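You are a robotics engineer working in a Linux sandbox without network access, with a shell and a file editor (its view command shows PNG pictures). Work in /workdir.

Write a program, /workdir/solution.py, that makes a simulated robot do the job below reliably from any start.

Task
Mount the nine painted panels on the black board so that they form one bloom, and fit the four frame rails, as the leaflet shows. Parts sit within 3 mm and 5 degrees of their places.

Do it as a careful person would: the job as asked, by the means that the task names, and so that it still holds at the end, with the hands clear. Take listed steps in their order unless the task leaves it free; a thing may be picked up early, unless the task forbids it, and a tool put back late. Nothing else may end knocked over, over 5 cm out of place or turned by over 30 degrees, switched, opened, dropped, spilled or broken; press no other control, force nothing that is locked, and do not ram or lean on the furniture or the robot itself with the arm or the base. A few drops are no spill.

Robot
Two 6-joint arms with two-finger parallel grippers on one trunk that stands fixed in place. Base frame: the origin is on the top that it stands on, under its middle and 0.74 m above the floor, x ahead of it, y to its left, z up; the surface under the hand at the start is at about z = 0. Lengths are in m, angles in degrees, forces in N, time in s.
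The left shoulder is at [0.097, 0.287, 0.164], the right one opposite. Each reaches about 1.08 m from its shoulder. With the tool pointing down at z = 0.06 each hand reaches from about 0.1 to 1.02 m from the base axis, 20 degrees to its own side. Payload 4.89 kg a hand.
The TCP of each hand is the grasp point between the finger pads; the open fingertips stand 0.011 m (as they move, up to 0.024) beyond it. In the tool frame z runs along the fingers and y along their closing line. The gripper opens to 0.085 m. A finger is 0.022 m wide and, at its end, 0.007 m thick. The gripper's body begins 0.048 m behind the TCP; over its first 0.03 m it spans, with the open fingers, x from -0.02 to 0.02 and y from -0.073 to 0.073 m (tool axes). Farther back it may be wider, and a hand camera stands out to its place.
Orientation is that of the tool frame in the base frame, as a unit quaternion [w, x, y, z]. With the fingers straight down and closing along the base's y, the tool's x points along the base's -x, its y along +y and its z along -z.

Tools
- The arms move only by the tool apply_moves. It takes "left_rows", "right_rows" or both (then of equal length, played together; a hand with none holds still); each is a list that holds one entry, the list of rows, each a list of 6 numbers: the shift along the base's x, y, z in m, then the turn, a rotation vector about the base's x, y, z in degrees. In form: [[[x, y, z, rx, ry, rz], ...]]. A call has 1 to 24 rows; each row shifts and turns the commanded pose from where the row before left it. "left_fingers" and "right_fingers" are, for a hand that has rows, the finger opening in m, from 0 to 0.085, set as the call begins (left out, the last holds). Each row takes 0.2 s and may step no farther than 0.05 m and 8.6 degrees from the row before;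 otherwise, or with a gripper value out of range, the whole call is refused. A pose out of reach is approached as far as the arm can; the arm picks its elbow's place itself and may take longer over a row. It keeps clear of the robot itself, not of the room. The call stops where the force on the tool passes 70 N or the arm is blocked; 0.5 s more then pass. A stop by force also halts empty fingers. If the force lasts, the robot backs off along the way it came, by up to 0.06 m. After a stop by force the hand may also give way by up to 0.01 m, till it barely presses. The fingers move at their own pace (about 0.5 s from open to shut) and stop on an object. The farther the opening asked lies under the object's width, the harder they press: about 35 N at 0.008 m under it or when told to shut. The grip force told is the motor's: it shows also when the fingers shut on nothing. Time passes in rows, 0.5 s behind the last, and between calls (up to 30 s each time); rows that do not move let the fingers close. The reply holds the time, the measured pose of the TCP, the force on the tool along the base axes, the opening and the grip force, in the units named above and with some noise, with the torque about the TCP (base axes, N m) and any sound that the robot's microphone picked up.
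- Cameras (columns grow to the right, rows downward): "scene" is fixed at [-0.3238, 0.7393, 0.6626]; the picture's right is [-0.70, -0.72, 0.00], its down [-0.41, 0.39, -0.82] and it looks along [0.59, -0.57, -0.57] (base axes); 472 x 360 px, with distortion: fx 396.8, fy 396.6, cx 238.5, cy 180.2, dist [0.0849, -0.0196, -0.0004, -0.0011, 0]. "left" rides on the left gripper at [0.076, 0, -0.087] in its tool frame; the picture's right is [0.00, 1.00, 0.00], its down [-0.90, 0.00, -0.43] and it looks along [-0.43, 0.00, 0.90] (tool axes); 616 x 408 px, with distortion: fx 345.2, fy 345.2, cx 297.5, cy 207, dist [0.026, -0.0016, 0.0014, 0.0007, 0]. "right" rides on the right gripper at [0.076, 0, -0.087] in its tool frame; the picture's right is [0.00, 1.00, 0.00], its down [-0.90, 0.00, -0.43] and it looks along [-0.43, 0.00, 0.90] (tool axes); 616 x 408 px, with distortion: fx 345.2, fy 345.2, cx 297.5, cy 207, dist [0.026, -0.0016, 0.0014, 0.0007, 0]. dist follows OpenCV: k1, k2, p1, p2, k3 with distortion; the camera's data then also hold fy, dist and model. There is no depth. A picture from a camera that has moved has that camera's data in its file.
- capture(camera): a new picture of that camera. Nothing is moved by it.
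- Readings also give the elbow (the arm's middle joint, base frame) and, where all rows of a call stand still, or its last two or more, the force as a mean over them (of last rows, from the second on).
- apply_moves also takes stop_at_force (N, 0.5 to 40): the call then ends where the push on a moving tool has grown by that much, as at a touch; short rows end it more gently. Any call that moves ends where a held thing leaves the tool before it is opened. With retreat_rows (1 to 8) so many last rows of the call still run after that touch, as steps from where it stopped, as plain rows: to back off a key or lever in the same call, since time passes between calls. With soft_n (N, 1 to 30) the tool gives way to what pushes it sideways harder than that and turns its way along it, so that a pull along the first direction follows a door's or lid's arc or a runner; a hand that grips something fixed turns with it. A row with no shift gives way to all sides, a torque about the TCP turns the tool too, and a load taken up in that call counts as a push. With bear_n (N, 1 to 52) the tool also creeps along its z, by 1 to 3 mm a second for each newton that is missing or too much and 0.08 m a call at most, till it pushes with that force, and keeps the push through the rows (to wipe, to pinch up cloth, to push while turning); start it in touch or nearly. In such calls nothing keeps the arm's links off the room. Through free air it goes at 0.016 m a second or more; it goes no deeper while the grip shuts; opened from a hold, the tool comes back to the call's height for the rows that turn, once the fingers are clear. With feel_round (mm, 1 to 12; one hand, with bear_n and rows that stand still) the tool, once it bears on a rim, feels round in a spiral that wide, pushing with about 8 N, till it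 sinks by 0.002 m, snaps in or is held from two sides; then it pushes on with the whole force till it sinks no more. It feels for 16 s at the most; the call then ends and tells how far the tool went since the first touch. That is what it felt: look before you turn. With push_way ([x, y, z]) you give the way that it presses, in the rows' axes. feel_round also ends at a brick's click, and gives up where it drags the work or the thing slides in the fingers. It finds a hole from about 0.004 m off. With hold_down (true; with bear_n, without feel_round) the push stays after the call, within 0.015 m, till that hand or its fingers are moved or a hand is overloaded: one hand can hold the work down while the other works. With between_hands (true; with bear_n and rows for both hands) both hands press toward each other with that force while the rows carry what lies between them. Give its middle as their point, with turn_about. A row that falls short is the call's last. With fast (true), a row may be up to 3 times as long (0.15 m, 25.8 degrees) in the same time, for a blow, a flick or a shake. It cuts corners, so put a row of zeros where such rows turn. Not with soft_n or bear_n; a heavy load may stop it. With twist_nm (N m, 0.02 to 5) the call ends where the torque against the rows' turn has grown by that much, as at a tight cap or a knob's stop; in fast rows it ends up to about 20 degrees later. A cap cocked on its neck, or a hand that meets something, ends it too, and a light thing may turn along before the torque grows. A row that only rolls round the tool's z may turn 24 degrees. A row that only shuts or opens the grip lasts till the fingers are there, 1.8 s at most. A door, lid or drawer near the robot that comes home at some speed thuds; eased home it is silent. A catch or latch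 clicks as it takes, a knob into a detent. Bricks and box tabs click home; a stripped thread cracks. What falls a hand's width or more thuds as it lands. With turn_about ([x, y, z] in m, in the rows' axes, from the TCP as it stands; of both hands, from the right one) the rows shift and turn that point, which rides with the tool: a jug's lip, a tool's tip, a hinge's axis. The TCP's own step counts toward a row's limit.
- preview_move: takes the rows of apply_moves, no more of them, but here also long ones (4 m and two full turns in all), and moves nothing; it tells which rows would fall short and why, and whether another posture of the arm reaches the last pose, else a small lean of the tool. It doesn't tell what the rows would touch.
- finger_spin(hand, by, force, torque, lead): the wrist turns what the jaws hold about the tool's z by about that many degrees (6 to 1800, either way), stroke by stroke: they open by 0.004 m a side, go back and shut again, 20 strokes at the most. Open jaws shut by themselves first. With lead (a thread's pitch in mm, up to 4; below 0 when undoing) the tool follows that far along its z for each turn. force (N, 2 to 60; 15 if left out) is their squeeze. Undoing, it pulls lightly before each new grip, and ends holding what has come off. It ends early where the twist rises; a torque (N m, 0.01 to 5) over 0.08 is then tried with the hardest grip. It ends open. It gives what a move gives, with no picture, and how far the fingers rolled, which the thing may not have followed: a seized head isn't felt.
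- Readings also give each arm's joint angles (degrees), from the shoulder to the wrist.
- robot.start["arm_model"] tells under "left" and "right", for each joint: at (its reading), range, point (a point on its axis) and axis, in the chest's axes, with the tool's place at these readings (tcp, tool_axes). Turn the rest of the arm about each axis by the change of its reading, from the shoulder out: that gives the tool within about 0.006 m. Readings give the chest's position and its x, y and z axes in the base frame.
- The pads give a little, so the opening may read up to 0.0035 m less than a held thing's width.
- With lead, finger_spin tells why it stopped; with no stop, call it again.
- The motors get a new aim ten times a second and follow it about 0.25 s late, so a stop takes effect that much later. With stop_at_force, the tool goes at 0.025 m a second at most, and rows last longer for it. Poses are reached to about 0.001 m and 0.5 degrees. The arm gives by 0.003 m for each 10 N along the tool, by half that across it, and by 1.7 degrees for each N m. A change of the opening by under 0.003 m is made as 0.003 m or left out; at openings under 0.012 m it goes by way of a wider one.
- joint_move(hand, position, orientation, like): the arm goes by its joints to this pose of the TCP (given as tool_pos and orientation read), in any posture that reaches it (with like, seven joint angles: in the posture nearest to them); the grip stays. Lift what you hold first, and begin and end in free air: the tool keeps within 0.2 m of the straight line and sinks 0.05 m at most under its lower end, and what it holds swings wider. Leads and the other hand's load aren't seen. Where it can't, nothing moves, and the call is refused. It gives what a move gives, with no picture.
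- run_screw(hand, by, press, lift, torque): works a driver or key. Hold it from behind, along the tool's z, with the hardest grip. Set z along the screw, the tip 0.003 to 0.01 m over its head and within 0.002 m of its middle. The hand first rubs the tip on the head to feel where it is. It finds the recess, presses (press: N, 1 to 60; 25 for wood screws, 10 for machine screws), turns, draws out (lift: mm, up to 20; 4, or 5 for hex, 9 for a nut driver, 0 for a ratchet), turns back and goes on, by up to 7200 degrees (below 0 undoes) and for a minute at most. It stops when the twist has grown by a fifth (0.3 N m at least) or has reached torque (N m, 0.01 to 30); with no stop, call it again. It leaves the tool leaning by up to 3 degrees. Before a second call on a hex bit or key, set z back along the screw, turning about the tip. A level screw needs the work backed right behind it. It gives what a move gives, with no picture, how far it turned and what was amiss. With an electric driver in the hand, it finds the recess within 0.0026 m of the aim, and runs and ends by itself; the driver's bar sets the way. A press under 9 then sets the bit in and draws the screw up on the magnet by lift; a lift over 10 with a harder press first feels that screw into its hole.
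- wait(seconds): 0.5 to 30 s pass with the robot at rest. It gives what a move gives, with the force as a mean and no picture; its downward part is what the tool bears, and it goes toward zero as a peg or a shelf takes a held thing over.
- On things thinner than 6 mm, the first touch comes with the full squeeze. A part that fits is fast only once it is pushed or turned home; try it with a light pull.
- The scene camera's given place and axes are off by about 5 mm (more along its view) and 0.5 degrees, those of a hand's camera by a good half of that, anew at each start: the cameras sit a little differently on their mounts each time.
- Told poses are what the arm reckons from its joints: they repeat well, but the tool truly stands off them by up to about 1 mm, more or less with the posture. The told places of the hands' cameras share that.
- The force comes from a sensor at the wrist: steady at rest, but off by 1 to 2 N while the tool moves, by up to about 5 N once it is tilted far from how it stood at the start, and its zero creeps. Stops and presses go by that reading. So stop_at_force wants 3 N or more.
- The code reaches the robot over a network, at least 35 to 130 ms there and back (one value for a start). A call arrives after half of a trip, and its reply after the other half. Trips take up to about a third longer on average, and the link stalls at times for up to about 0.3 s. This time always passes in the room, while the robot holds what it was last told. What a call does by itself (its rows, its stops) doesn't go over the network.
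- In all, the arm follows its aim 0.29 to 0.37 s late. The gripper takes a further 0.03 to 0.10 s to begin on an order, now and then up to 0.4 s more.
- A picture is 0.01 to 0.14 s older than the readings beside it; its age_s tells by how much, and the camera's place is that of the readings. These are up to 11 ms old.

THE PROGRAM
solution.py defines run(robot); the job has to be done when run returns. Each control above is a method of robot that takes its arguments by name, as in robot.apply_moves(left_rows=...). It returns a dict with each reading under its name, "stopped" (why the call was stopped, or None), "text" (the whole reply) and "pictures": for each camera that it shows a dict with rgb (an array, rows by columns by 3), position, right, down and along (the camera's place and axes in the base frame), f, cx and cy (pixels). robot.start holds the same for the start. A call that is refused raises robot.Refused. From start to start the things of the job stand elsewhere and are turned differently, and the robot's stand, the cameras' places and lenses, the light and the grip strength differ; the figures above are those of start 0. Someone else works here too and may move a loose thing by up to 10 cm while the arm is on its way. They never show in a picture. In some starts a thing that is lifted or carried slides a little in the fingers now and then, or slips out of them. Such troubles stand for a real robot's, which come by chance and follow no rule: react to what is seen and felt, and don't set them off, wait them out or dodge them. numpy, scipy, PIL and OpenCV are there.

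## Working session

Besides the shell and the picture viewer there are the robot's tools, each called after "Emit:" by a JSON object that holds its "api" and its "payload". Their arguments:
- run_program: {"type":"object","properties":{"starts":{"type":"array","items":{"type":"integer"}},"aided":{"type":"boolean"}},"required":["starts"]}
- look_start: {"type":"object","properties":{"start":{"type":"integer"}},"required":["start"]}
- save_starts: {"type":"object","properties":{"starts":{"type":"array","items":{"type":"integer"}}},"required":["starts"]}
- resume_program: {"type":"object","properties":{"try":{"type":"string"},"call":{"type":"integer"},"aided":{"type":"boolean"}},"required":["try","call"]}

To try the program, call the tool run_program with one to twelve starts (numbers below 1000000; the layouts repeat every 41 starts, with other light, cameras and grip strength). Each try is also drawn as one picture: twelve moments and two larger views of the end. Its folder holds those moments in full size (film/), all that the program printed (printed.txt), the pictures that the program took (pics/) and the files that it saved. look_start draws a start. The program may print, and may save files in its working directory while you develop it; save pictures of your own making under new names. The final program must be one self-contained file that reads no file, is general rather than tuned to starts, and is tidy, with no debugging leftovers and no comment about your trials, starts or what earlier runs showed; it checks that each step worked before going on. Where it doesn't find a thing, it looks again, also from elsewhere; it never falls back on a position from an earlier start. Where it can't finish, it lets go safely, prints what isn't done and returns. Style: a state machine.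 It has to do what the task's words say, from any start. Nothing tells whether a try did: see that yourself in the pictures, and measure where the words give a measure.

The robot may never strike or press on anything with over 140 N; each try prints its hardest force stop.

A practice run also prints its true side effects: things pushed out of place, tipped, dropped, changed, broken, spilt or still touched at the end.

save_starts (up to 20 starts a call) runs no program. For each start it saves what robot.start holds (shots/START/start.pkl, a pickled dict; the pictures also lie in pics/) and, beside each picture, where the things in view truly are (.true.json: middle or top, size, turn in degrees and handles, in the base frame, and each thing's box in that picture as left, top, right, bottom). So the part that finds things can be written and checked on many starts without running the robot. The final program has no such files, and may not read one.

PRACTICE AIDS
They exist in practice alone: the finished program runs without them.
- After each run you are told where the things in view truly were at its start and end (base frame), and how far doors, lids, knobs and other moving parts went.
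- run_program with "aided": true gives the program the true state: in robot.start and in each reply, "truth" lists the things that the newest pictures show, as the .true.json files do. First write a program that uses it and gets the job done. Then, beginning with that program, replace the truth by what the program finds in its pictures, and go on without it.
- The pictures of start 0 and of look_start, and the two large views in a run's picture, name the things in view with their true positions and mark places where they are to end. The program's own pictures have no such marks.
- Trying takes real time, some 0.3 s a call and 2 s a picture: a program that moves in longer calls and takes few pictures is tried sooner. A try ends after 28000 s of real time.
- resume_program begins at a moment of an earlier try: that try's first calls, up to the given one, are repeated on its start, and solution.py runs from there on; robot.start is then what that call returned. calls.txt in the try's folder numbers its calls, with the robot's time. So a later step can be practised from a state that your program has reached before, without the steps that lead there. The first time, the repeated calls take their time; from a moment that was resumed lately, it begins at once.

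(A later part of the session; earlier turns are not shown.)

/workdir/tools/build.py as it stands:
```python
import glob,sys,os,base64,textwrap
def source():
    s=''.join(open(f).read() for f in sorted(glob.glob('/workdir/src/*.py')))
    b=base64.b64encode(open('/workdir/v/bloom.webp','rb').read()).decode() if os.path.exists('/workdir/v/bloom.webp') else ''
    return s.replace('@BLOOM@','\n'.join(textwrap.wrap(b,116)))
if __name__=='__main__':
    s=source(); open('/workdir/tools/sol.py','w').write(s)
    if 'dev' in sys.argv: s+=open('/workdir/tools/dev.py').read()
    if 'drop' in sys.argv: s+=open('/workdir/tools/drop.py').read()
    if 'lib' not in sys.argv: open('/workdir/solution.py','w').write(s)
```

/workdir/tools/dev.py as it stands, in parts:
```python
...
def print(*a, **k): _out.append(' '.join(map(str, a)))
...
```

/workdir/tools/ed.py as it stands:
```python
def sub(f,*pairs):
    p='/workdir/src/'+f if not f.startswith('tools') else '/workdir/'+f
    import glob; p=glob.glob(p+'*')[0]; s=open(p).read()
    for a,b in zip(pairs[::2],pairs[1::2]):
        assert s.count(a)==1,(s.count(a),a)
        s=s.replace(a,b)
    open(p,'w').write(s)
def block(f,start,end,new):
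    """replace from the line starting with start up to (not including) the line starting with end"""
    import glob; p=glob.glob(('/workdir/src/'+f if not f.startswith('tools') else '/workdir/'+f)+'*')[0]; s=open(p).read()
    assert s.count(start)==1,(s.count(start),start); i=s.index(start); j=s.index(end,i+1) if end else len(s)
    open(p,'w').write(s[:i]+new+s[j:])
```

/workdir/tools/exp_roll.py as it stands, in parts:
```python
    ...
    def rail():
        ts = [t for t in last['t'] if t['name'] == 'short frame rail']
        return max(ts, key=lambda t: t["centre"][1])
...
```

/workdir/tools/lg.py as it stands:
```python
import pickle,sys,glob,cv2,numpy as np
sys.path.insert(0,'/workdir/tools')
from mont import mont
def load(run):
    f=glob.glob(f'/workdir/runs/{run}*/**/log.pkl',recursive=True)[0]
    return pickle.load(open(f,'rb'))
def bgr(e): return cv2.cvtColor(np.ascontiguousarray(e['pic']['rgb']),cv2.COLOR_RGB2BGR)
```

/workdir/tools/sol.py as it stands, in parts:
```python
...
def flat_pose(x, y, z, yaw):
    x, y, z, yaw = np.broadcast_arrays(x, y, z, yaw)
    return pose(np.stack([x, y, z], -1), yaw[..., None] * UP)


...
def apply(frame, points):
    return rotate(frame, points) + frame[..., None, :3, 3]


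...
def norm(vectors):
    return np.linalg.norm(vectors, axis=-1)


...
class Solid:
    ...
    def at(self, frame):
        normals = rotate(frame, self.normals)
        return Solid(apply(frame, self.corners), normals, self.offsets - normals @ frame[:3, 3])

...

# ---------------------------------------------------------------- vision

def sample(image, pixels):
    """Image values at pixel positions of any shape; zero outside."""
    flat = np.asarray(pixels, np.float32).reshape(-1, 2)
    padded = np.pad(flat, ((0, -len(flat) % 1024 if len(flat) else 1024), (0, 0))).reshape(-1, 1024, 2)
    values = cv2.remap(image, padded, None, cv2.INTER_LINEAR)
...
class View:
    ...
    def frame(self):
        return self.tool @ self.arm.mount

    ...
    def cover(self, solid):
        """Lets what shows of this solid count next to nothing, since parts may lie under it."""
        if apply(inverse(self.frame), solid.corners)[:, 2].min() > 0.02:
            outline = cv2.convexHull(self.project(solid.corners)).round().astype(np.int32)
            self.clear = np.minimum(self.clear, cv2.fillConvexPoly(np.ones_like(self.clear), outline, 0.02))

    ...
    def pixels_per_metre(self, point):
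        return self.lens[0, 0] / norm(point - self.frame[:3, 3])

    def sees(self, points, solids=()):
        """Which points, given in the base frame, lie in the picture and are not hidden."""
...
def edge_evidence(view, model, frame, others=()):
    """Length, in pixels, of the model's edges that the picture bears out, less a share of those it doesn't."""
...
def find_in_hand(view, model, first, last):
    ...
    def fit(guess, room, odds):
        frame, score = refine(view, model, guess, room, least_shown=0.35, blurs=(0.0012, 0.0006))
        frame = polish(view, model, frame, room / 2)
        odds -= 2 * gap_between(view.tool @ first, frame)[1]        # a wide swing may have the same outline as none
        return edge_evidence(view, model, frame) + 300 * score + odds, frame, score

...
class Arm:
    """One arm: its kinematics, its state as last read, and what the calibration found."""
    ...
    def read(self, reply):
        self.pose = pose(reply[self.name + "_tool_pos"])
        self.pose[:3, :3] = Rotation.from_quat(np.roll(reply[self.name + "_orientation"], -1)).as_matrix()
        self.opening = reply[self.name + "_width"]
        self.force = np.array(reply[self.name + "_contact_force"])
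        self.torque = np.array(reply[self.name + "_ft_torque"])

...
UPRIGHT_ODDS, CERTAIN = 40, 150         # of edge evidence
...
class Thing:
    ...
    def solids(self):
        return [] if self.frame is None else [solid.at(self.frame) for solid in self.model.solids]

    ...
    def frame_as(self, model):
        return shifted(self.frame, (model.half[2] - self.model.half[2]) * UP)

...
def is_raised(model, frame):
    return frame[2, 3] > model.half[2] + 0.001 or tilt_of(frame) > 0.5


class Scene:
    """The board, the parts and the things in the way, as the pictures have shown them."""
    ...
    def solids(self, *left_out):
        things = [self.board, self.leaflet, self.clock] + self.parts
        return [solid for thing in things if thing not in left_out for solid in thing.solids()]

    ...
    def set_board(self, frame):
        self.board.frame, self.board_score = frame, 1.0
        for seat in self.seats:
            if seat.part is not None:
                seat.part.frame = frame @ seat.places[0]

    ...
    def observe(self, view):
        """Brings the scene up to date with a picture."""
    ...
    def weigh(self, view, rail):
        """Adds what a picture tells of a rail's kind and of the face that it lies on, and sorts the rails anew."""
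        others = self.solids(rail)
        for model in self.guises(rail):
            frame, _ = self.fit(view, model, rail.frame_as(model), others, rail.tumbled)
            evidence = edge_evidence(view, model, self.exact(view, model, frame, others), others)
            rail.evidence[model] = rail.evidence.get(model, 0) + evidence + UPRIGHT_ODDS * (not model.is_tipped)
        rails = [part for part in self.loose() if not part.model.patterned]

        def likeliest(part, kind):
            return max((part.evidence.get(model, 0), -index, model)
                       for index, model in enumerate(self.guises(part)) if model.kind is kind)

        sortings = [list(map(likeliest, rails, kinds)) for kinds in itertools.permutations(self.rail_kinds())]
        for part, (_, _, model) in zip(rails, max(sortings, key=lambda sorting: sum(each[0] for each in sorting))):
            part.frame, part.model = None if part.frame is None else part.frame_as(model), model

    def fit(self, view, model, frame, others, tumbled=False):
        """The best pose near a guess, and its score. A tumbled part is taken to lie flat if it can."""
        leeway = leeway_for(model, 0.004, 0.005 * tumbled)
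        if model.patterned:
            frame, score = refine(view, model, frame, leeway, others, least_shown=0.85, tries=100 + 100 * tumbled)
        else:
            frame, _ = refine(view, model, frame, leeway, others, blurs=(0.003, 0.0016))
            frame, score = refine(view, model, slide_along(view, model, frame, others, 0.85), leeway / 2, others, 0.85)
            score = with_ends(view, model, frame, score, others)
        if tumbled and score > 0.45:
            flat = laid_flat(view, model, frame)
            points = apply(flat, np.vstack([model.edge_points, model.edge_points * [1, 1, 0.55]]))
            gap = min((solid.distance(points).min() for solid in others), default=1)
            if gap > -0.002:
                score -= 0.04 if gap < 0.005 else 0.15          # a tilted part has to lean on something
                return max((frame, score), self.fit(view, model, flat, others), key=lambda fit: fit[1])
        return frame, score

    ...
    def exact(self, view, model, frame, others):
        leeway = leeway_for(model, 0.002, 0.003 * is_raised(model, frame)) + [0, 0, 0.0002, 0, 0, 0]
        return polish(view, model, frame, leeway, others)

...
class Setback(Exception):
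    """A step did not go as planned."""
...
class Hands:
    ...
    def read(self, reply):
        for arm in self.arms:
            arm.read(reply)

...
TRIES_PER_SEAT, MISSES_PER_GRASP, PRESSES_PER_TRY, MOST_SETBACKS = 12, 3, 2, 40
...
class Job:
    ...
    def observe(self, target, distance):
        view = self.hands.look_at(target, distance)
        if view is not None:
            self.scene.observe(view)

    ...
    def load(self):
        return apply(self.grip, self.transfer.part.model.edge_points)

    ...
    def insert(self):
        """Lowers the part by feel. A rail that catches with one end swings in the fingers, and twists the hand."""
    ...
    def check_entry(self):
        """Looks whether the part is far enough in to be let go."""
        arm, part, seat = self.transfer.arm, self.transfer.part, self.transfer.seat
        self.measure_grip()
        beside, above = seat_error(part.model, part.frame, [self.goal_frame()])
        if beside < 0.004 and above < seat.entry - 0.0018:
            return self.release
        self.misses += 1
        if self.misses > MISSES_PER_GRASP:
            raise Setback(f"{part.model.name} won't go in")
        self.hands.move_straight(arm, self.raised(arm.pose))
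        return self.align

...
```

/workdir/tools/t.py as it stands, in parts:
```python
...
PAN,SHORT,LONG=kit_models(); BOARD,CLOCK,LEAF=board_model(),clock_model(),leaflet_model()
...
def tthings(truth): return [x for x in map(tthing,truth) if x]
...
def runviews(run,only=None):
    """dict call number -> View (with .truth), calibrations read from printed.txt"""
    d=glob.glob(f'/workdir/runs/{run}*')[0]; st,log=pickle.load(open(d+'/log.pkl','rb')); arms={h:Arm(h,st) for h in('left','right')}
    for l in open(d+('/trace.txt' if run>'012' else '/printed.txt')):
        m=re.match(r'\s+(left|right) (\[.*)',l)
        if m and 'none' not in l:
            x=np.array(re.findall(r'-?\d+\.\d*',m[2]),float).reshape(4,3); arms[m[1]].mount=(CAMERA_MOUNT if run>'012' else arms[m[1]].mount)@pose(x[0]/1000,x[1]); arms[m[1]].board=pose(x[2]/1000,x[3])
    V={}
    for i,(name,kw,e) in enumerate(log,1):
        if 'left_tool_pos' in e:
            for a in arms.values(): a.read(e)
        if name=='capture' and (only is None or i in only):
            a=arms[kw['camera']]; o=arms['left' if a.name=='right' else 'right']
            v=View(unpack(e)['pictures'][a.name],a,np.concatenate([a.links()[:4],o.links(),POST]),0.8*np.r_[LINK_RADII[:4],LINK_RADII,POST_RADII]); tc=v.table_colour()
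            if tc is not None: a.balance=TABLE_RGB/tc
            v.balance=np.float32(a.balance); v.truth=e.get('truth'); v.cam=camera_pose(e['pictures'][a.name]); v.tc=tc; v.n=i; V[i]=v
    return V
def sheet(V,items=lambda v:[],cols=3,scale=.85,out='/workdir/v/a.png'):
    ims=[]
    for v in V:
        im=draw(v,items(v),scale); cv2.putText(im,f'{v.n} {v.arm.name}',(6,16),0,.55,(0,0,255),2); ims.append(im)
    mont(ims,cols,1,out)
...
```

```bash
cd /workdir/tools; cat > x.py <<'E'
from t import *
V=runviews('037_start700')
ns=[n for n in V if n<=40 or 352<=n<=470]
for n in ns:
    v=V[n]
    rails=[t for t in (v.truth or []) if 'rail' in t['name']]
    print(n,v.arm.name,[(t['name'][0],np.round(t['centre'],3).tolist(),t['yaw'],t.get('tilt')) for t in rails])
sheet([V[n] for n in ns if 426<=n<=457],cols=3,scale=.8)
E
python3 x.py | cut -c1-260
```

```text
6 left [('s', [0.252, -0.074, 0.011], 8.0, 0), ('l', [0.364, -0.134, 0.011], 4.0, 0), ('s', [0.282, -0.192, 0.011], -1.0, 0), ('l', [0.419, -0.291, 0.011], -175.0, 0)]
10 right [('s', [0.252, -0.074, 0.011], 8.0, 0), ('l', [0.364, -0.134, 0.011], 4.0, 0), ('s', [0.282, -0.192, 0.011], -1.0, 0), ('l', [0.419, -0.291, 0.011], -175.0, 0)]
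18 right [('s', [0.252, -0.074, 0.011], 8.0, 0), ('l', [0.364, -0.134, 0.011], 4.0, 0), ('s', [0.282, -0.192, 0.011], -1.0, 0), ('l', [0.419, -0.291, 0.011], -175.0, 0)]
22 right [('s', [0.252, -0.074, 0.011], 8.0, 0), ('l', [0.364, -0.134, 0.011], 4.0, 0), ('s', [0.282, -0.192, 0.011], -1.0, 0), ('l', [0.419, -0.291, 0.011], -175.0, 0)]
26 right [('s', [0.252, -0.074, 0.011], 8.0, 0), ('l', [0.364, -0.134, 0.011], 4.0, 0), ('s', [0.282, -0.192, 0.011], -1.0, 0), ('l', [0.419, -0.291, 0.011], -175.0, 0)]
30 right [('s', [0.252, -0.074, 0.011], 8.0, 0), ('l', [0.364, -0.134, 0.011], 4.0, 0), ('s', [0.282, -0.192, 0.011], -1.0, 0), ('l', [0.419, -0.291, 0.011], -175.0, 0)]
34 right [('s', [0.252, -0.074, 0.011], 8.0, 0), ('l', [0.364, -0.134, 0.011], 4.0, 0), ('s', [0.282, -0.192, 0.011], -1.0, 0), ('l', [0.419, -0.291, 0.011], -175.0, 0)]
38 right [('s', [0.252, -0.074, 0.011], 8.0, 0), ('l', [0.364, -0.134, 0.011], 4.0, 0), ('s', [0.282, -0.192, 0.011], -1.0, 0), ('l', [0.419, -0.291, 0.011], -175.0, 0)]
356 right [('s', [0.331, -0.026, 0.02], 0.0, 0), ('l', [0.364, -0.134, 0.011], 4.0, 0), ('s', [0.282, -0.192, 0.011], -1.0, 0), ('l', [0.419, -0.291, 0.011], -175.0, 0)]
362 right [('s', [0.331, -0.026, 0.02], 0.0, 0), ('l', [0.364, -0.134, 0.011], 4.0, 0), ('s', [0.282, -0.192, 0.011], -1.0, 0), ('l', [0.419, -0.291, 0.011], -175.0, 0)]
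371 right [('s', [0.331, -0.026, 0.02], 0.0, 0), ('l', [0.364, -0.134, 0.011], 4.0, 0), ('s', [0.279, -0.19, 0.011], -2.0, 0), ('l', [0.419, -0.291, 0.011], -175.0, 0)]
380 left [('s', [0.331, -0.026, 0.02], 0.0, 0), ('l', [0.364, -0.134, 0.011], 4.0, 0), ('s', [0.279, -0.19, 0.011], -2.0, 0), ('l', [0.419, -0.291, 0.011], -175.0, 0)]
411 right [('s', [0.331, -0.026, 0.02], 0.0, 0), ('l', [0.364, -0.134, 0.011], 4.0, 0), ('s', [0.381, 0.26, 0.009], 180.0, 90), ('l', [0.419, -0.291, 0.011], -175.0, 0)]
420 left [('s', [0.331, -0.026, 0.02], 0.0, 0), ('l', [0.364, -0.134, 0.011], 4.0, 0), ('s', [0.381, 0.26, 0.009], 180.0, 90), ('l', [0.419, -0.291, 0.011], -175.0, 0)]
430 left [('s', [0.331, -0.026, 0.02], 0.0, 0), ('l', [0.364, -0.134, 0.011], 4.0, 0), ('s', [0.369, 0.249, 0.009], 175.0, 90), ('l', [0.419, -0.291, 0.011], -175.0, 0)]
436 left [('s', [0.331, -0.026, 0.02], 0.0, 0), ('l', [0.364, -0.134, 0.011], 4.0, 0), ('s', [0.369, 0.249, 0.009], 175.0, 90), ('l', [0.419, -0.291, 0.011], -175.0, 0)]
443 left [('s', [0.331, -0.026, 0.02], 0.0, 0), ('l', [0.364, -0.134, 0.011], 4.0, 0), ('s', [0.369, 0.249, 0.009], 175.0, 90), ('l', [0.419, -0.291, 0.011], -175.0, 0)]
455 left [('s', [0.331, -0.026, 0.02], 0.0, 0), ('l', [0.364, -0.134, 0.011], 4.0, 0), ('s', [0.369, 0.249, 0.009], 175.0, 90), ('l', [0.339, 0.186, 0.072], 0.0, 4)]
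459 left [('s', [0.331, -0.026, 0.02], 0.0, 0), ('l', [0.364, -0.134, 0.011], 4.0, 0), ('s', [0.369, 0.249, 0.009], 175.0, 90), ('l', [0.338, 0.184, 0.07], 0.0, 2)]
467 left [('s', [0.332, -0.025, 0.02], 0.0, 0), ('l', [0.364, -0.134, 0.011], 4.0, 0), ('s', [0.369, 0.249, 0.009], 175.0, 90), ('l', [0.339, 0.195, 0.02], 5.0, 0)]
470 left [('s', [0.332, -0.025, 0.02], 0.0, 0), ('l', [0.364, -0.134, 0.011], 4.0, 0), ('s', [0.369, 0.249, 0.009], 175.0, 90), ('l', [0.338, 0.195, 0.076], 5.0, 0)]
```

View /workdir/v/a.png

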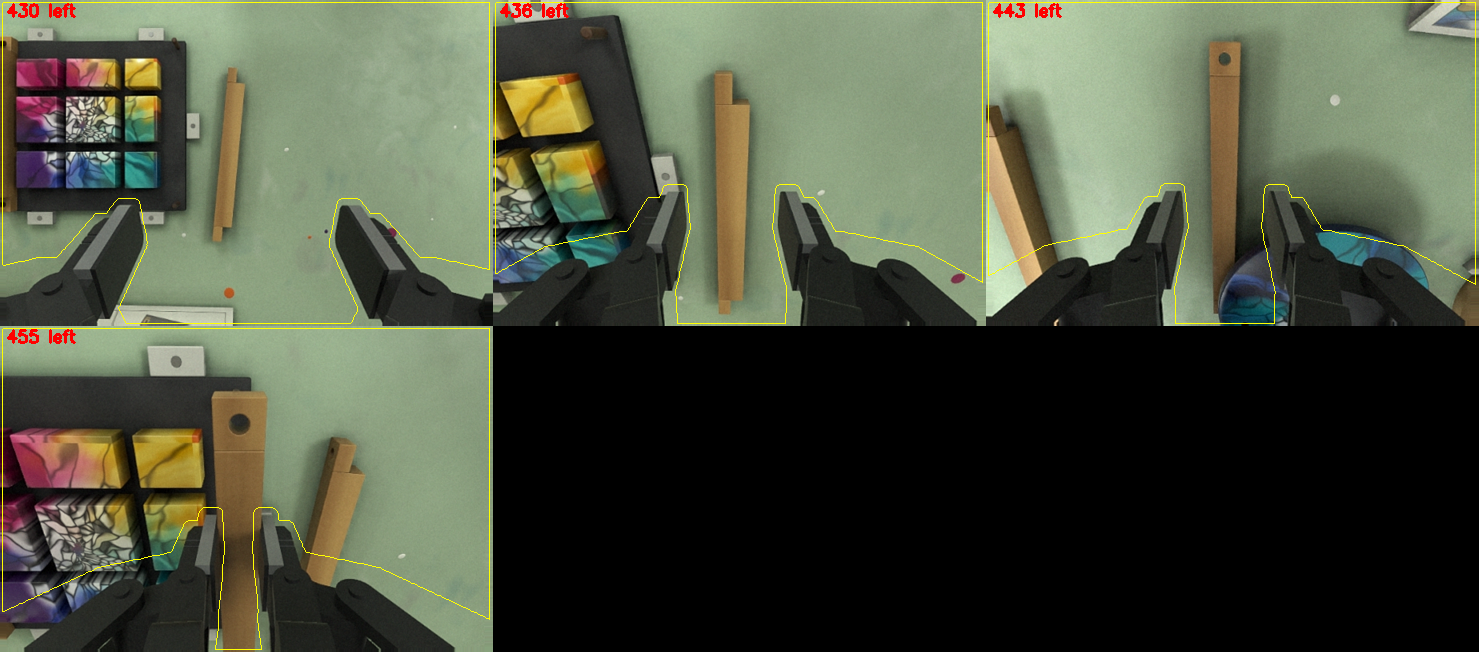

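```bash
cd /workdir/tools; cat > x.py <<'E'
from t import *
V=runviews('037_start700')
st,log=pickle.load(open(glob.glob('/workdir/runs/037_start700*')[0]+'/log.pkl','rb'))
arms=[Arm(h,st) for h in('left','right')]
S=Scene(arms)
def ev(n,centre,yaw,tumbled,cover=True):
    v=V[n]; TT=tthings(v.truth)
    others=[s.at(f) for m,f in TT if norm(f[:2,3]-centre[:2])>.01 and m is not LEAF for s in m.solids]
    for m,f in TT:
        if m is CLOCK and cover: v.cover(m.solids[0].at(f))
    out=[]
    for kind in (SHORT,LONG):
        for m in [kind]+kind.tipped*tumbled:
            f,sc=S.fit(v,m,flat_pose(centre[0],centre[1],m.half[2],yaw),others,tumbled)
            f=S.exact(v,m,f,others)
            out.append(f"{m.name[0]}{'' if m is kind else kind.tipped.index(m)}:{edge_evidence(v,m,f,others):.0f}({sc:.2f},z{f[2,3]*1000:.0f})")
    print(n,' '.join(out))
ev(411,np.array([.381,.26]),180,True)
ev(420,np.array([.381,.26]),180,True)
ev(430,np.array([.369,.249]),175,True)
ev(436,np.array([.369,.249]),175,True)
for n in (10,18,22,26,30,34,38,356,362,371,380,443): ev(n,np.array([.419,-.291]),-175,False); 
for n in (10,18,22,26,30,34,38,356,362,371,380,443): ev(n,np.array([.364,-.134]),4,False)
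E
python3 x.py | cut -c1-260
```

```text
411 s:32(0.45,z11) s0:266(0.50,z9) s1:447(0.85,z9) s2:42(0.37,z11) l:221(0.39,z9) l0:374(0.67,z3) l1:257(0.43,z9) l2:51(0.50,z11)
420 s:-51(0.51,z11) s0:298(0.57,z9) s1:419(0.85,z9) s2:91(0.46,z11) l:128(0.39,z-6) l0:402(0.67,z7) l1:200(0.46,z0) l2:31(0.51,z11)
430 s:199(0.42,z11) s0:370(0.47,z9) s1:469(0.86,z9) s2:25(0.48,z11) l:162(0.38,z11) l0:434(0.44,z9) l1:381(0.45,z4) l2:190(0.43,z-4)
436 s:-51(0.50,z11) s0:368(0.54,z7) s1:436(0.82,z9) s2:78(0.48,z11) l:272(0.39,z1) l0:415(0.67,z7) l1:182(0.43,z-1) l2:95(0.52,z11)
10 s:161(0.36,z11) l:160(0.34,z11)
18 s:5(0.01,z11) l:-0(-0.00,z11)
22 s:0(0.00,z11) l:0(0.00,z11)
26 s:0(0.00,z11) l:0(0.00,z11)
30 s:0(0.00,z11) l:0(0.00,z11)
34 s:0(0.00,z11) l:0(0.00,z11)
38 s:0(0.00,z11) l:0(0.00,z11)
356 s:0(0.00,z11) l:0(0.00,z11)
362 s:-86(0.08,z11) l:-88(0.07,z11)
371 s:224(0.39,z11) l:191(0.34,z11)
380 s:104(0.20,z11) l:209(0.23,z11)
443 s:350(0.83,z11) l:414(0.86,z11)
10 s:263(0.45,z11) l:375(0.51,z11)
18 s:245(0.38,z11) l:250(0.35,z11)
22 s:34(0.29,z11) l:193(0.23,z11)
26 s:0(0.00,z11) l:0(0.00,z11)
30 s:410(0.56,z11) l:614(0.88,z11)
34 s:34(0.12,z11) l:32(0.11,z11)
38 s:192(0.24,z11) l:-52(0.28,z11)
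356 s:400(0.46,z11) l:460(0.49,z11)
362 s:-115(0.12,z11) l:-113(0.11,z11)
371 s:50(0.71,z11) l:302(0.51,z11)
380 s:479(0.43,z11) l:469(0.39,z11)
443 s:240(0.31,z11) l:301(0.29,z11)
```

```bash
cd /workdir/tools; cat > x.py <<'E'
from t import *
V=runviews('037_start700')
st,log=pickle.load(open(glob.glob('/workdir/runs/037_start700*')[0]+'/log.pkl','rb'))
arms=[Arm(h,st) for h in('left','right')]
S=Scene(arms)
TT=tthings(V[436].truth+V[443].truth+V[10].truth)
for m,f in TT:
    if m is BOARD: S.board.frame=f; S.board.missing=False; S.board_score=1
    if m is CLOCK: S.clock.frame=f; S.clock.missing=False
    if m is LEAF: S.leaflet.frame=f; S.leaflet.missing=False
for seat,p in zip(S.seats[:9],S.parts): seat.part=p; p.missing=False
S.seats[10].part=S.parts[10]; S.parts[10].missing=False
S.set_board(S.board.frame)
sh,l1,l2=S.parts[9],S.parts[11],S.parts[12]
s_,l_=sh.model,l1.model
l1.frame=flat_pose(.364,-.134,.011,4); l1.missing=False; l1.evidence={s_:450,l_:654}; l1.detail=1200
l2.frame=flat_pose(.419,-.291,.011,-175); l2.missing=False; l2.evidence={s_:417,l_:449}; l2.detail=1200
sh.frame=flat_pose(.38,.26,.05,180); sh.tumbled=True; sh.model=s_.tipped[1]
nm=lambda m:m.name[0]+('' if m is m.kind else str(m.kind.tipped.index(m)))
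for n in (430,436,443,455,502+7,572):
    if n not in V: print('no',n); continue
    S.observe(V[n])
    print(n,[(nm(p.model),p.missing,p.frame[:3,3],{nm(k):round(x) for k,x in p.evidence.items()}) for p in (sh,l2)])
print([n for n in V if 490<n<640])
E
python3 x.py | cut -c1-400
```

```text
430 [('s1', False, array([0.37 , 0.248, 0.009]), {'s': 240, 's0': 370, 's1': 469, 's2': 27, 'l': 202, 'l0': 453, 'l1': 381, 'l2': 190}), ('l', False, array([ 0.419, -0.291,  0.011]), {'s': 417, 'l': 449})]
436 [('l0', False, array([0.37 , 0.249, 0.009]), {'s': 228, 's0': 586, 's1': 905, 's2': 105, 'l': 514, 'l0': 1005, 'l1': 563, 'l2': 285}), ('s', False, array([ 0.419, -0.291,  0.011]), {'s': 417, 'l': 449})]
443 [('l0', False, array([0.37 , 0.249, 0.009]), {'s': 228, 's0': 586, 's1': 905, 's2': 105, 'l': 514, 'l0': 1005, 'l1': 563, 'l2': 285}), ('s', False, array([ 0.426, -0.291,  0.011]), {'s': 807, 'l': 903})]
455 [('l0', False, array([0.37 , 0.249, 0.009]), {'s': 228, 's0': 586, 's1': 905, 's2': 105, 'l': 514, 'l0': 1005, 'l1': 563, 'l2': 285}), ('s', False, array([ 0.426, -0.291,  0.011]), {'s': 807, 'l': 903})]
509 [('s1', False, array([0.377, 0.248, 0.009]), {'s': 602, 's0': 1014, 's1': 1389, 's2': 431, 'l': 900, 'l0': 1472, 'l1': 988, 'l2': 848}), ('l', False, array([ 0.426, -0.291,  0.011]), {'s': 807, 'l': 903})]
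572 [('s1', False, array([0.377, 0.248, 0.009]), {'s': 602, 's0': 1014, 's1': 1389, 's2': 431, 'l': 900, 'l0': 1472, 'l1': 988, 'l2': 848}), ('l', False, array([ 0.426, -0.291,  0.011]), {'s': 807, 'l': 903})]
[495, 509, 518, 522, 530, 533, 542, 545, 554, 559, 572, 580, 588, 591, 595, 604, 607, 616, 622, 635]
```

```bash
cd /workdir/tools; cat tipped.py | head -40; ls -d ../runs/*/log.pkl | wc -l; grep -l "rail TIPPED" ../runs/*/trace.txt
```

```text
# plan-only test: one part tipped at random places
from fake import *
def trial(k,seed,kind):
    rng=np.random.default_rng(seed); TT=layout(k); R=Fake(k); J=Job(R); R.job=J; S=J.scene
    for m,f in TT:
        for t in [S.board,S.leaflet,S.clock]+S.parts:
            if t.model.name==m.name and t.frame is None: t.frame=f.copy(); t.missing=False; break
    for a in J.hands.arms: a.board=S.board.frame
    seats=[s for s in S.seats if s.model.patterned==(kind=='p')]
    if kind!='p':
        for s,p in zip(S.seats[:9],S.parts): s.part=p
        S.set_board(S.board.frame)
    seat=seats[rng.integers(len(seats))]; part=next(p for p in S.loose() if p.model is seat.model)
    g=seat.model.tipped[rng.integers(len(seat.model.tipped))]; f0=part.frame
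    while True:
        f=flat_pose(f0[0,3]+rng.normal(0,.04),f0[1,3]+rng.normal(0,.04),g.half[2],yaw_of(f0)+rng.normal(0,25))
        if min(s.distance(apply(f,g.edge_points)).min() for s in S.obstacles(part) if s is not TABLE)>.006: break
    part.model,part.frame=g,f; out=f'{k} {seed} {g.name} T{g.kind.tipped.index(g)} {f[:2,3]}'
    for i in range(6):
        t=time.time(); T=J.planner.plan(part,seat)
        if T is None: out+=' NONE'; break
        tl=lambda T,fr:np.degrees(np.arccos(-(fr@T.grasp.tool)[2,2]))
        out+=f" | {time.time()-t:.0f}s {T.arm.name[0]} t{tl(T,T.part.frame):.0f}"+('' if T.part is part else ' OTHER')
        if T.seat: out+=' SEAT'; break
        if T.then: out+=f' hand@{T.goal[:2,3]} t{tl(T,T.goal):.0f}/{tl(T.then,T.goal):.0f}'; T=T.then
        T.part.model,T.part.frame=level_guise(T.part.model,T.goal); m=T.part.model
        out+=f" >{T.goal[:2,3]} t{tl(T,T.goal):.0f} {'T%d'%m.kind.tipped.index(m) if m.is_tipped else 'up'} z{T.part.frame[2,3]-m.half[2]:.3f}"
    print(out,flush=True)
if __name__=='__main__':
    for k in map(int,sys.argv[2:]): trial(k,k,sys.argv[1])
116
../runs/026_start445/trace.txt
../runs/026_start449/trace.txt
../runs/031_start445/trace.txt
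../runs/032_start486/trace.txt
../runs/033_start497/trace.txt
../runs/033_start501/trace.txt
../runs/035_start677/trace.txt
../runs/037_start700/trace.txt
../runs/037_start711/trace.txt
```

```bash
cd /workdir/tools; cat > kstats.py <<'E'
from t import *
import random
def one(run,limit):
    V=runviews(run); st,log=pickle.load(open(glob.glob(f'/workdir/runs/{run}*')[0]+'/log.pkl','rb'))
    S=Scene([Arm(h,st) for h in('left','right')]); cases=[]
    for n,v in V.items():
        if not v.truth or v.arm.board is None: continue
        for t in v.truth:
            if 'rail' in t['name'] and t['centre'][2]<.0115:
                kind=SHORT if 'short' in t['name'] else LONG; f=flat_pose(*t['centre'],t['yaw'])
                if v.pixels_per_metre(f[:3,3])<600: continue
                cases.append((t['tilt']<30,random.Random(n).random(),n,t,kind,f))
    done=0
    for up,_,n,t,kind,f in sorted(cases,key=lambda c:c[:2]):
        v=V[n]; TT=tthings(v.truth)
        others=[s.at(g) for m,g in TT if norm(g[:2,3]-f[:2,3])>.005 for s in m.solids]
        for m,g in TT:
            if m is CLOCK: v.cover(m.solids[0].at(g))
        if v.sees(apply(f,kind.skin_points),others).mean()<.65: continue
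        res={}
        for tumbled in (True,False):
            for k in (SHORT,LONG):
                for m in [k]+k.tipped:
                    g,sc=S.fit(v,m,flat_pose(*f[:2,3],m.half[2],t['yaw']),others,tumbled)
                    res[tumbled,m]=edge_evidence(v,m,S.exact(v,m,g,others),others)+40*(m is k),sc
        mg=lambda tum,w,ms:max(res[tum,m][0]+w*res[tum,m][1] for m in ms if m.kind is kind)-max(res[tum,m][0]+w*res[tum,m][1] for m in ms if m.kind is not kind)
        allm=[m for k in(SHORT,LONG) for m in [k]+k.tipped]
        print(run,n,kind.name[0],t['tilt'],*[round(mg(a,b,allm)) for a,b in((True,0),(True,300),(False,0),(False,300),(False,600))],*[round(mg(False,b,[SHORT,LONG])) for b in (0,300)],flush=True)
        done+=1
        if done>=limit: break
for run in sys.argv[1:]: one(run,14)
E
(python3 kstats.py 026_start445 026_start449 031_start445 032_start486 033_start497 > /tmp/k1.txt 2>&1 &  python3 kstats.py 033_start501 035_start677 037_start700 037_start711 > /tmp/k2.txt 2>&1; wait); cat /tmp/k1.txt /tmp/k2.txt > /tmp/k.txt; python3 - <<'E'
import numpy as np
L=[l.split() for l in open('/tmp/k.txt')]; L=[l for l in L if len(l)==11]
for nm,sel in (('tipped',lambda l:float(l[3])>30),('upright',lambda l:float(l[3])<=30)):
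    A=np.array([l[4:] for l in L if sel(l)],float); print(nm,len(A)); print(' min',A.min(0),'\n p10',np.percentile(A,10,0).round(),'\n med',np.median(A,0),'\n neg',(A<0).sum(0))
for l in L:
    if float(l[7])<30: print(*l)
E
```

```text
tipped 45
 min [-202. -174.   -1.    7.   15. -173. -175.] 
 p10 [ -71.  -29.   27.   72.   93. -105.  -85.] 
 med [ 51.  97.  51. 122. 152.  15.   3.] 
 neg [ 7  6  1  0  0 17 21]
upright 67
 min [-155. -109.  -52.  -45.  -75.   -8.    4.] 
 p10 [-2. 13. 15.  9. 15. 15. 17.] 
 med [ 48.  64.  64.  76.  88. 106. 203.] 
 neg [8 3 4 1 5 3 0]
026_start449 1164 l 90 -154 -174 -1 7 15 30 -18
032_start486 333 s 0 43 53 -52 -45 -37 3 16
032_start486 333 l 0 30 25 30 27 24 30 27
033_start497 183 s 0 -2 3 14 18 23 14 18
033_start497 467 l 0 111 103 14 6 -3 14 6
035_start677 404 l 0 33 24 16 6 -3 16 6
035_start677 412 l 0 10 9 8 7 5 8 7
037_start700 509 s 90 -36 -33 19 24 29 1 -1
037_start700 127 s 0 -5 4 -4 10 23 -4 10
037_start700 117 s 0 -35 -36 -3 4 10 -3 4
037_start700 371 l 0 95 100 78 2 -75 252 192
037_start711 141 s 0 3 16 -8 5 18 -8 5
```

```bash
cd /workdir; cat > /tmp/e.py <<'E'
import sys; sys.path.insert(0,'/workdir/tools')
from ed import *
sub('e','''            frame, _ = self.fit(view, model, rail.frame_as(model), others, rail.tumbled)
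            evidence = edge_evidence(view, model, self.exact(view, model, frame, others), others)
            rail.evidence[model] = rail.evidence.get(model, 0) + evidence + UPRIGHT_ODDS * (not model.is_tipped)
''','''            frame, score = self.fit(view, model, rail.frame_as(model), others, is_raised(rail.model, rail.frame))
            evidence = edge_evidence(view, model, self.exact(view, model, frame, others), others) + SCORE_ODDS * score
            rail.evidence[model] = rail.evidence.get(model, 0) + evidence + UPRIGHT_ODDS * (not model.is_tipped)
''','''    def fit(self, view, model, frame, others, tumbled=False):''','''    def doubt_rails(self):
        """Lets the next pictures decide anew which rail is of which kind."""
        for part in self.parts:
            part.evidence = {model: evidence / 10 for model, evidence in part.evidence.items()}

    def fit(self, view, model, frame, others, tumbled=False):''')
sub('c','''edge_evidence(view, model, frame) + 300 * score + odds''','''edge_evidence(view, model, frame) + SCORE_ODDS * score + odds''',
'''# ---------------------------------------------------------------- vision

''','''# ---------------------------------------------------------------- vision

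SCORE_ODDS = 300                        # what a perfect match is worth in edge evidence


''')
sub('h','''        if self.misses > MISSES_PER_GRASP:
            raise Setback(f"{part.model.name} won't go in")''','''        if self.misses > MISSES_PER_GRASP:
            self.scene.doubt_rails()
            raise Setback(f"{part.model.name} won't go in")''')
E
python3 /tmp/e.py; cd tools; cat > x2.py <<'E'
exec(open('x.py').read())
E
python3 x.py | cut -c1-400; cd ..; python3 tools/build.py dev; cat src/g_grasps.py
```

```text
430 [('s1', False, array([0.37 , 0.248, 0.009]), {'s': 366, 's0': 512, 's1': 726, 's2': 167, 'l': 318, 'l0': 565, 'l1': 514, 'l2': 152}), ('l', False, array([ 0.419, -0.291,  0.011]), {'s': 417, 'l': 449})]
436 [('s1', False, array([0.37 , 0.249, 0.009]), {'s': 366, 's0': 512, 's1': 726, 's2': 167, 'l': 318, 'l0': 565, 'l1': 514, 'l2': 152}), ('l', False, array([ 0.419, -0.291,  0.011]), {'s': 417, 'l': 449})]
443 [('s1', False, array([0.37 , 0.249, 0.009]), {'s': 366, 's0': 512, 's1': 726, 's2': 167, 'l': 318, 'l0': 565, 'l1': 514, 'l2': 152}), ('l', False, array([ 0.419, -0.291,  0.011]), {'s': 1055, 'l': 1162})]
455 [('s1', False, array([0.37 , 0.249, 0.009]), {'s': 366, 's0': 512, 's1': 726, 's2': 167, 'l': 318, 'l0': 565, 'l1': 514, 'l2': 152}), ('l', False, array([ 0.419, -0.291,  0.011]), {'s': 1055, 'l': 1162})]
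509 [('s1', False, array([0.371, 0.248, 0.009]), {'s': 366, 's0': 512, 's1': 726, 's2': 167, 'l': 318, 'l0': 565, 'l1': 514, 'l2': 152}), ('l', False, array([ 0.419, -0.291,  0.011]), {'s': 1055, 'l': 1162})]
572 [('s1', False, array([0.371, 0.248, 0.009]), {'s': 366, 's0': 512, 's1': 726, 's2': 167, 'l': 318, 'l0': 565, 'l1': 514, 'l2': 152}), ('l', False, array([ 0.419, -0.291,  0.011]), {'s': 1055, 'l': 1162})]
[495, 509, 518, 522, 530, 533, 542, 545, 554, 559, 572, 580, 588, 591, 595, 604, 607, 616, 622, 635]


# ---------------------------------------------------------------- choosing grasps

HOVER = 0.075                           # how far over a grasp the hand stops to look
# On the way down to a part: the play at each finger, the hand's gap to things and to the leaflet, and the cost.
FINGER_PLAYS = ((0.011, 0.0018, LEAFLET_BERTH, 0), (0.007, 0.0018, LEAFLET_BERTH, 0.6),
                (0.004, 0.0018, LEAFLET_BERTH, 1), (0.002, 0.0003, 0.003, 12))
RELEASE_PLAY = 0.002
EARLY_RELEASES = (0.0, 0.003, 0.0055)   # above the seat, where neighbours leave the fingers no room
TILTS = range(-50, 51, 10)
HANDOVER_HEIGHT = 0.07


@dataclass(eq=False)
class Grasp:
    tool: np.ndarray                    # in the part's frame
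    width: float
    cost: float
    roll: np.ndarray = field(default_factory=pose)      # how the part is moved from level when it is set down


@dataclass(eq=False)
class Pick:
    opening: float                      # of the fingers on the way down
    way_out: np.ndarray                 # level shift that takes the part from under an overhang
    cost: float


@dataclass(eq=False)
class Transfer:
    """One move of one part: to its seat, to a spot on the table, or to the other hand."""
    arm: Arm
    part: Thing
    grasp: Grasp
    pick: Pick
    goal: np.ndarray                    # in the board frame if there is a seat
    seat: Seat = None
    release: float = 0.0
    then: "Transfer" = None             # the other hand's move

    def is_held(self):
        return -0.0055 < self.arm.opening - self.grasp.width < 0.003


@functools.lru_cache(maxsize=None)
def grasps_of(model):
    """Grasps from above, tilted about the closing line. They cost more if the camera sees neither end."""
    if model.patterned:
        sides, overlaps, offsets = (0, 90, 180, 270), (0.0145, 0.011), (0, 0.007, -0.007)
    else:
        sides, overlaps, offsets = (0, 180), (0.0145, 0.0095), 0.011 * np.arange(-7, 8)
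    grasps = []
    for side, overlap, offset, tilt in itertools.product(sides, overlaps, offsets, TILTS):
        length, width = 2 * model.half[:2][::1 if side % 180 == 0 else -1]
        tool = pose(turn=(0, tilt, 0)) @ POINTING_DOWN
        grip = np.array([offset, 0, model.half[2] - overlap / 3])
        to_tip = (2 * overlap / 3 - 0.011 * abs(tool[0, 2])) / -tool[2, 2]
        tool = shifted(tool, grip + (to_tip - tip_reach(width)) * tool[:3, 2])
        ends = apply(inverse(tool @ CAMERA_MOUNT), grid((-length / 2, length / 2), (0,), model.half[2:]))
        unseen = np.abs(ends[:, 1] / ends[:, 2]).min() > 0.44
        cost = abs(tilt) / 10 + (overlaps[0] - overlap) / 0.006 + 7 * abs(offset) / length + 4 * unseen
        grasps.append(Grasp(pose(turn=side * UP) @ tool, width, cost))
    return grasps


def righting_grasps(model):
    """Grasps with which a tipped part can be set down a quarter turn nearer to upright."""
    grasps = []
    for axis in (X_AXIS, -X_AXIS, Y_AXIS, -Y_AXIS)[:4 if model.patterned else 2]:
        quarter = pose(turn=90 * axis)
        guise, frame = level_guise(model, quarter)
        if guise.turn[2, 2] > model.turn[2, 2] + 0.5:
            roll = shifted(quarter, (guise.half[2] - model.half[2]) * UP)
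            grasps += [Grasp(inverse(quarter) @ frame @ each.tool, each.width, each.cost, roll)
                       for each in grasps_of(guise)]
    return grasps


def in_order(costs):
    """The indices of the finite costs, cheapest first."""
    return np.argsort(costs)[:np.isfinite(costs).sum()]


def way_back(tool):
    """The way back along the fingers, for each metre that it rises."""
    return tool[:3, 2] / tool[2, 2]


def tightness(gaps):
    """A cost for small gaps between the capsules, which stand a little proud of the robot."""
    return np.where(gaps > -0.004, np.maximum(0, 0.012 - gaps) / 0.004, np.inf)


class Planner:
    """Decides which arm takes a part, how, and by way of which spot on the table if one grasp won't do."""

    def __init__(self, hands, scene):
        self.hands, self.scene = hands, scene
        self.refused = []               # (arm, tool pose) that the robot has turned down
        self.cut_off = []               # (arm, tool pose) with no clear way to it at present
        self.tried = []                 # (arm, tool pose) planned before: a second try is better made otherwise

    def strain(self, arm, tools):
        """A cost for coming down on each pose: near the arm's limits or the other arm; infinite out of reach."""
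        hovers, other = shifted(tools, HOVER * UP), self.hands.other(arm)
        joints = arm.solve(tools)[0]
        room = np.minimum(arm.room(tools), arm.room(hovers))
        costs = np.maximum(0, 45 - joints[:, 2]) / 15 + np.maximum(0, np.abs(joints[:, 5]) - 140) / 20
        costs += np.where(tools[:, 2, 2] < -0.6, tightness(room), np.inf)
        for penalty, entries in ((np.inf, self.refused + self.cut_off), (2, self.tried)):
            for shunned in (tool for its_arm, tool in entries if its_arm is arm):
                near = np.flatnonzero(norm(tools[:, :3, 3] - shunned[:3, 3]) < 0.02)
                if len(near):
                    costs[near[gap_between(tools[near], shunned)[1] < 7]] += penalty
        good = np.isfinite(costs)
        if good.any():
            costs[good] += np.min([0.5 * index + tightness(arm.gap_to(hovers[good], other.links(park)) / 3)
                                   for index, park in enumerate(self.hands.parks(other))], 0)
        return costs

    def fits(self, arm, tool, way, openings, obstacles, margin):
        """Whether the hand can come down this way to a pose and work its fingers there."""
        tools = shifted(np.tile(tool, (7, 1, 1)), np.outer((0, 0.004, 0.009, 0.016, 0.028, 0.045, HOVER), way))
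        return all(arm.clearance(tools, obstacles, opening).min() > margin for opening in openings)

    def pick(self, arm, part, grasp):
        """How a part can be taken with this grasp where it lies, or None."""
        tool, solids = part.frame @ grasp.tool, self.scene.surroundings(part)
        for play, margin, berth, cost in FINGER_PLAYS:
            opening = min(grasp.width + 2 * play, MAX_OPENING)
            obstacles = solids + self.scene.round_leaflet(berth)
            if self.fits(arm, tool, way_back(tool), (opening, grasp.width), obstacles, margin):
                way_out = self.way_out(arm, part, grasp, obstacles, margin)
                return None if way_out is None else Pick(opening, way_out, cost + norm(way_out) / 0.02)
        return None

    def way_out(self, arm, part, grasp, obstacles, margin):
        """The shortest level shift after which the part can be lifted, or None."""
        tool, overhangs = part.frame @ grasp.tool, self.scene.clock.solids()[:1] + self.scene.bases
        column = np.vstack([part.points() + rise * UP for rise in np.arange(0.005, HOVER, 0.007)])
        load = apply(inverse(grasp.tool), part.model.edge_points)
        for length in (0, 0.006, 0.012, 0.018, 0.025, 0.035, 0.05, 0.07, 0.1):
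            for shift in circle(length, 0, 24 if length else 1):
                if any(solid.distance(column + shift).min() < 0.003 for solid in overhangs):
                    continue
                if not self.fits(arm, shifted(tool, shift), UP, (grasp.width,), obstacles, margin):
                    continue
                start, end = shifted(tool, 0.002 * UP), shifted(tool, shift + 0.002 * UP)
                tools = np.concatenate([line(start, end, 0.004), line(end, shifted(end, 0.03 * UP), 0.005)])
                if not length or (arm.clearance(tools, obstacles, grasp.width, load).min() > 0.0015
                                  and np.isfinite(tightness(arm.room(tools))).all()):
                    return shift
        return None

    def release_at(self, arm, part, grasp, frame):
        """How far above its seat the part has to be let go, or None if the hand has no room there."""
        obstacles = self.scene.obstacles(part)
        for release in EARLY_RELEASES:
            tool = shifted(frame @ grasp.tool, release * UP)
            if self.fits(arm, tool, UP, (grasp.width + 2 * RELEASE_PLAY, grasp.width), obstacles, 0.0003):
                return release
        return None

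    def ranked(self, arm, grasps, frames):
        """Costs of the grasps at all of the part's poses; infinite where the arm can't reach."""
        costs = np.array([grasp.cost for grasp in grasps])
        for frame in frames:
            costs = costs + self.strain(arm, frame @ np.array([grasp.tool for grasp in grasps]))
        return costs

    def direct(self, part, seat):
        """The cheapest transfer of a part to a seat in one grasp, with its cost."""
        options = []
        for arm, place in itertools.product(self.hands.arms, seat.places):
            if arm.board is not None:
                frame = self.scene.board.frame @ place
                effort = sum(norm(f[:2, 3] - arm.shoulder[:2]) for f in (frame, part.frame))
                effort += gap_between(part.frame, frame)[1] / 300
                costs = self.ranked(arm, grasps_of(part.model), (part.frame, frame)) + effort
                options += [(cost, arm, place, grasp) for cost, grasp in zip(costs, grasps_of(part.model))]
        best = None, np.inf
        for cost, arm, place, grasp in sorted(options, key=lambda option: option[0]):
            if cost >= best[1]:
                break
            release = self.release_at(arm, part, grasp, self.scene.board.frame @ place)
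            pick = None if release is None else self.pick(arm, part, grasp)
            if pick is not None:
                cost += release / 0.011 + pick.cost
                if cost < best[1]:
                    best = Transfer(arm, part, grasp, pick, place, seat, release), cost
        return best

    def spots(self, part, near):
        """Poses on the table, round the board, with room for a part and the fingers; nearest first."""
        middle = self.scene.board.frame[:3, 3]
        places = grid(np.arange(0.14, 0.52, 0.03), middle[1] + np.arange(-0.36, 0.4, 0.03), (part.model.half[2],))
        places = places[np.argsort(norm(places - near))]
        yaws = np.arange(0, 360 if part.model.is_tipped else part.model.turn_range, 30.0)
        outline = part.model.edge_points[::3]
        solids = [solid for solid in self.scene.obstacles(part) if solid is not TABLE]
        for place in places:
            frames = flat_pose(*place, yaws)
            points = apply(frames, np.vstack([outline, outline + 0.025 * UP]))
            gaps = np.min([solid.distance(points).min(1) for solid in solids], 0)
            yield from frames[gaps > 0.03]

    def spot_for(self, arm, part, grasp):
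        """A free spot, near the hand, on which it can set down the part that it holds; or None."""
        frames = np.array(list(itertools.islice(self.spots(part, arm.pose[:3, 3]), 600))).reshape(-1, 4, 4)
        if len(frames):
            shift, turn = gap_between(arm.pose, frames @ grasp.tool)
            costs = self.strain(arm, frames @ grasp.tool) + shift / 0.1 + turn / 60
            for index in in_order(costs)[:30]:
                if self.release_at(arm, part, grasp, frames[index]) == 0:
                    return frames[index]
        return None

    def press_for(self, model, frame):
        """The arm, and the tool pose at which its shut fingertips touch the top of a part; or None."""
        tools = pose(turn=np.outer(np.repeat(range(0, 360, 45), 5), UP)) @ np.tile(
            pose(turn=np.outer(range(0, 41, 10), (0, 1, 0))), (8, 1, 1)) @ POINTING_DOWN
        leans = np.sqrt(np.maximum(0, 1 - tools[:, 2, 2] ** 2))
        tips = frame[:3, 3] + (model.half[2] + 0.011 * leans)[:, None] * UP
        tools = shifted(tools, tips - tip_reach(0) * tools[:, :3, 2])
        costs = np.array([self.strain(arm, tools) + 6 * leans + gap_between(arm.pose, tools)[1] / 90
                          + norm(tips - arm.pose[:3, 3]) / 0.2 + (np.inf if arm.board is None else 0)
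                          for arm in self.hands.arms])
        side, index = np.unravel_index(costs.argmin(), costs.shape)
        return (self.hands.arms[side], tools[index]) if np.isfinite(costs.min()) else None

    def picks(self, part, grasps):
        """By arm and grasp, the cheapest ways of taking a part where it lies, and their costs."""
        picks, costs = {}, {}
        for arm in self.hands.arms:
            ranked = self.ranked(arm, grasps, [part.frame])
            options = ((index, self.pick(arm, part, grasps[index])) for index in in_order(ranked))
            for index, pick in itertools.islice((option for option in options if option[1] is not None), 24):
                picks[arm, grasps[index]], costs[arm, grasps[index]] = pick, ranked[index] + pick.cost
        return picks, costs

    def cheapest(self, frame, costs):
        """Of the (arm, grasp) keys, the cheapest with which a part is set down at this spot, and its cost."""
        best = None, np.inf
        for arm in self.hands.arms:
            keys = [key for key in costs if key[0] is arm]
            if keys:
                tools = frame @ np.array([grasp.roll @ grasp.tool for _, grasp in keys])
                totals = [costs[key] for key in keys] + self.strain(arm, tools)
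                if totals.min() < best[1]:
                    best = keys[totals.argmin()], totals.min()
        return best

    def to_table(self, part, grasps, onward=None, aside=False):
        """A transfer to a free spot, from which one of the onward grasps can take the part; with the cost of both."""
        (picks, costs), best = self.picks(part, grasps), (None, np.inf)
        near = part.frame[:3, 3] if aside else (part.frame[:3, 3] + self.scene.board.frame[:3, 3]) / 2
        for count, spot in enumerate(self.spots(part, near) if picks else ()):
            if best[0] is not None and count > 150:
                break
            if aside and norm(spot[:3, 3] - near) < 0.06:
                continue
            key, cost = self.cheapest(spot, costs)
            cost += norm(spot[:3, 3] - near) / 0.15 + (0 if onward is None else self.cheapest(spot, onward)[1])
            if cost < best[1] and self.release_at(key[0], part, key[1], spot @ key[1].roll) == 0:
                best = Transfer(key[0], part, key[1], picks[key], spot @ key[1].roll), cost
        return best

    def relay(self, part, seat, aside=False):
        """A transfer to a spot from which the part can be righted or go to its seat, with the cost of both moves."""
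        grasps, onward = grasps_of(part.model), {}
        if part.model.is_tipped:
            takes = [Grasp(each.tool, each.width, each.cost) for each in righting_grasps(part.model)]
            onward = {(arm, take): take.cost for arm in self.hands.arms for take in takes if take.tool[2, 2] < -0.6}
            return self.to_table(part, grasps, onward or None, aside)
        for arm, place in itertools.product(self.hands.arms, seat.places):
            if arm.board is not None:
                frame = self.scene.board.frame @ place
                costs = self.ranked(arm, grasps, [frame])
                usable = (i for i in in_order(costs) if self.release_at(arm, part, grasps[i], frame) is not None)
                for index in itertools.islice(usable, 12):
                    onward[arm, grasps[index]] = min(costs[index], onward.get((arm, grasps[index]), np.inf))
        return self.to_table(part, grasps, onward, aside)

    def righting(self, part):
        """A transfer that turns a tipped part a quarter turn, and a cost that is infinite if there is none."""
        grasps = righting_grasps(part.model)
        transfer, _ = self.to_table(part, grasps) if part.model.patterned else self.handover(part, grasps)
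        return transfer, np.inf if transfer is None else 0

    def handover(self, part, grasps):
        """A transfer that holds a rail out, half rolled, for the other hand to take it from the side; with its cost."""
        (picks, costs), best = self.picks(part, grasps_of(part.model)), (None, np.inf)
        roll, obstacles = grasps[0].roll, self.scene.obstacles(part)
        grasps = [grasp for grasp in grasps if grasp.roll is roll and abs(grasp.tool[0, 2]) < 0.01]
        for spot in itertools.islice(self.spots(part, np.array([0.35, 0, 0])), 200 if picks else 0):
            frame = spot @ pose(HANDOVER_HEIGHT * UP, turn_between(np.eye(4), roll) / 2)
            key, cost = self.cheapest(frame, costs)
            if cost < best[1]:
                giver, held = key[0], frame @ key[1].tool
                taker, tools = self.hands.other(giver), frame @ np.array([grasp.tool for grasp in grasps])
                totals = cost + self.ranked(taker, grasps, (frame, spot @ roll))
                totals += tightness(taker.room(tools, giver.links(held), 0.04) - 0.008)
                totals += tightness(taker.clearance(tools, obstacles, 0.04) - 0.008)
                totals += tightness(giver.clearance(held[None], obstacles, 0.04) - 0.008)
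                if totals.min() < best[1]:
                    then = Transfer(taker, part, grasps[totals.argmin()], None, spot @ roll)
                    best = Transfer(giver, part, key[1], picks[key], frame, then=then), totals.min()
        return best

    def stops(self, transfer):
        """The tool poses at which the part is taken and set down, and those at which the hand hovers before."""
        goal = transfer.goal if transfer.seat is None else self.scene.board.frame @ transfer.goal
        tools = np.array([transfer.part.frame, goal]) @ transfer.grasp.tool
        return tools, shifted(tools, HOVER * np.array([way_back(tools[0]), UP]))

    def plan(self, part, seat):
        """The best next transfer to which there is a clear way, or None."""
        self.cut_off = []
        for _ in range(12):
            transfer = self.best_transfer(part, seat)
            if transfer is None:
                break
            tools, hovers = self.stops(transfer)
            if self.hands.has_way(transfer.arm, hovers, transfer.pick.opening):
                self.tried.append((transfer.arm, tools[0]))
                return transfer
            gets_to_part = self.hands.has_way(transfer.arm, hovers[:1], transfer.pick.opening)
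            self.cut_off.append((transfer.arm, tools[int(gets_to_part)]))
        return None

    def best_transfer(self, part, seat):
        """The next transfer that brings a part towards its seat, be it of a neighbour that is in the way."""
        transfer, cost = self.righting(part) if part.model.is_tipped else self.direct(part, seat)
        if cost > 7:
            relay, relay_cost = self.relay(part, seat)
            if relay_cost + 4 < cost:
                transfer = relay
        if transfer is not None:
            return transfer
        gap = lambda other: min(solid.distance(other.points()).min() for solid in part.solids())
        seat_gap = lambda other: norm(other.points() - (self.scene.board.frame @ seat.places[0])[:3, 3]).min() - 0.04
        neighbours = [other for other in self.scene.loose() if other is not part and not other.missing]
        for other in sorted(neighbours, key=lambda other: min(gap(other), seat_gap(other))):
            if min(gap(other), seat_gap(other)) < 0.04:
                its_seat = next(each for each in self.scene.seats if each.model is other.model.kind and not each.part)
                transfer, _ = self.relay(other, its_seat, aside=True)
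                if transfer is not None:
                    return transfer
        return None
```

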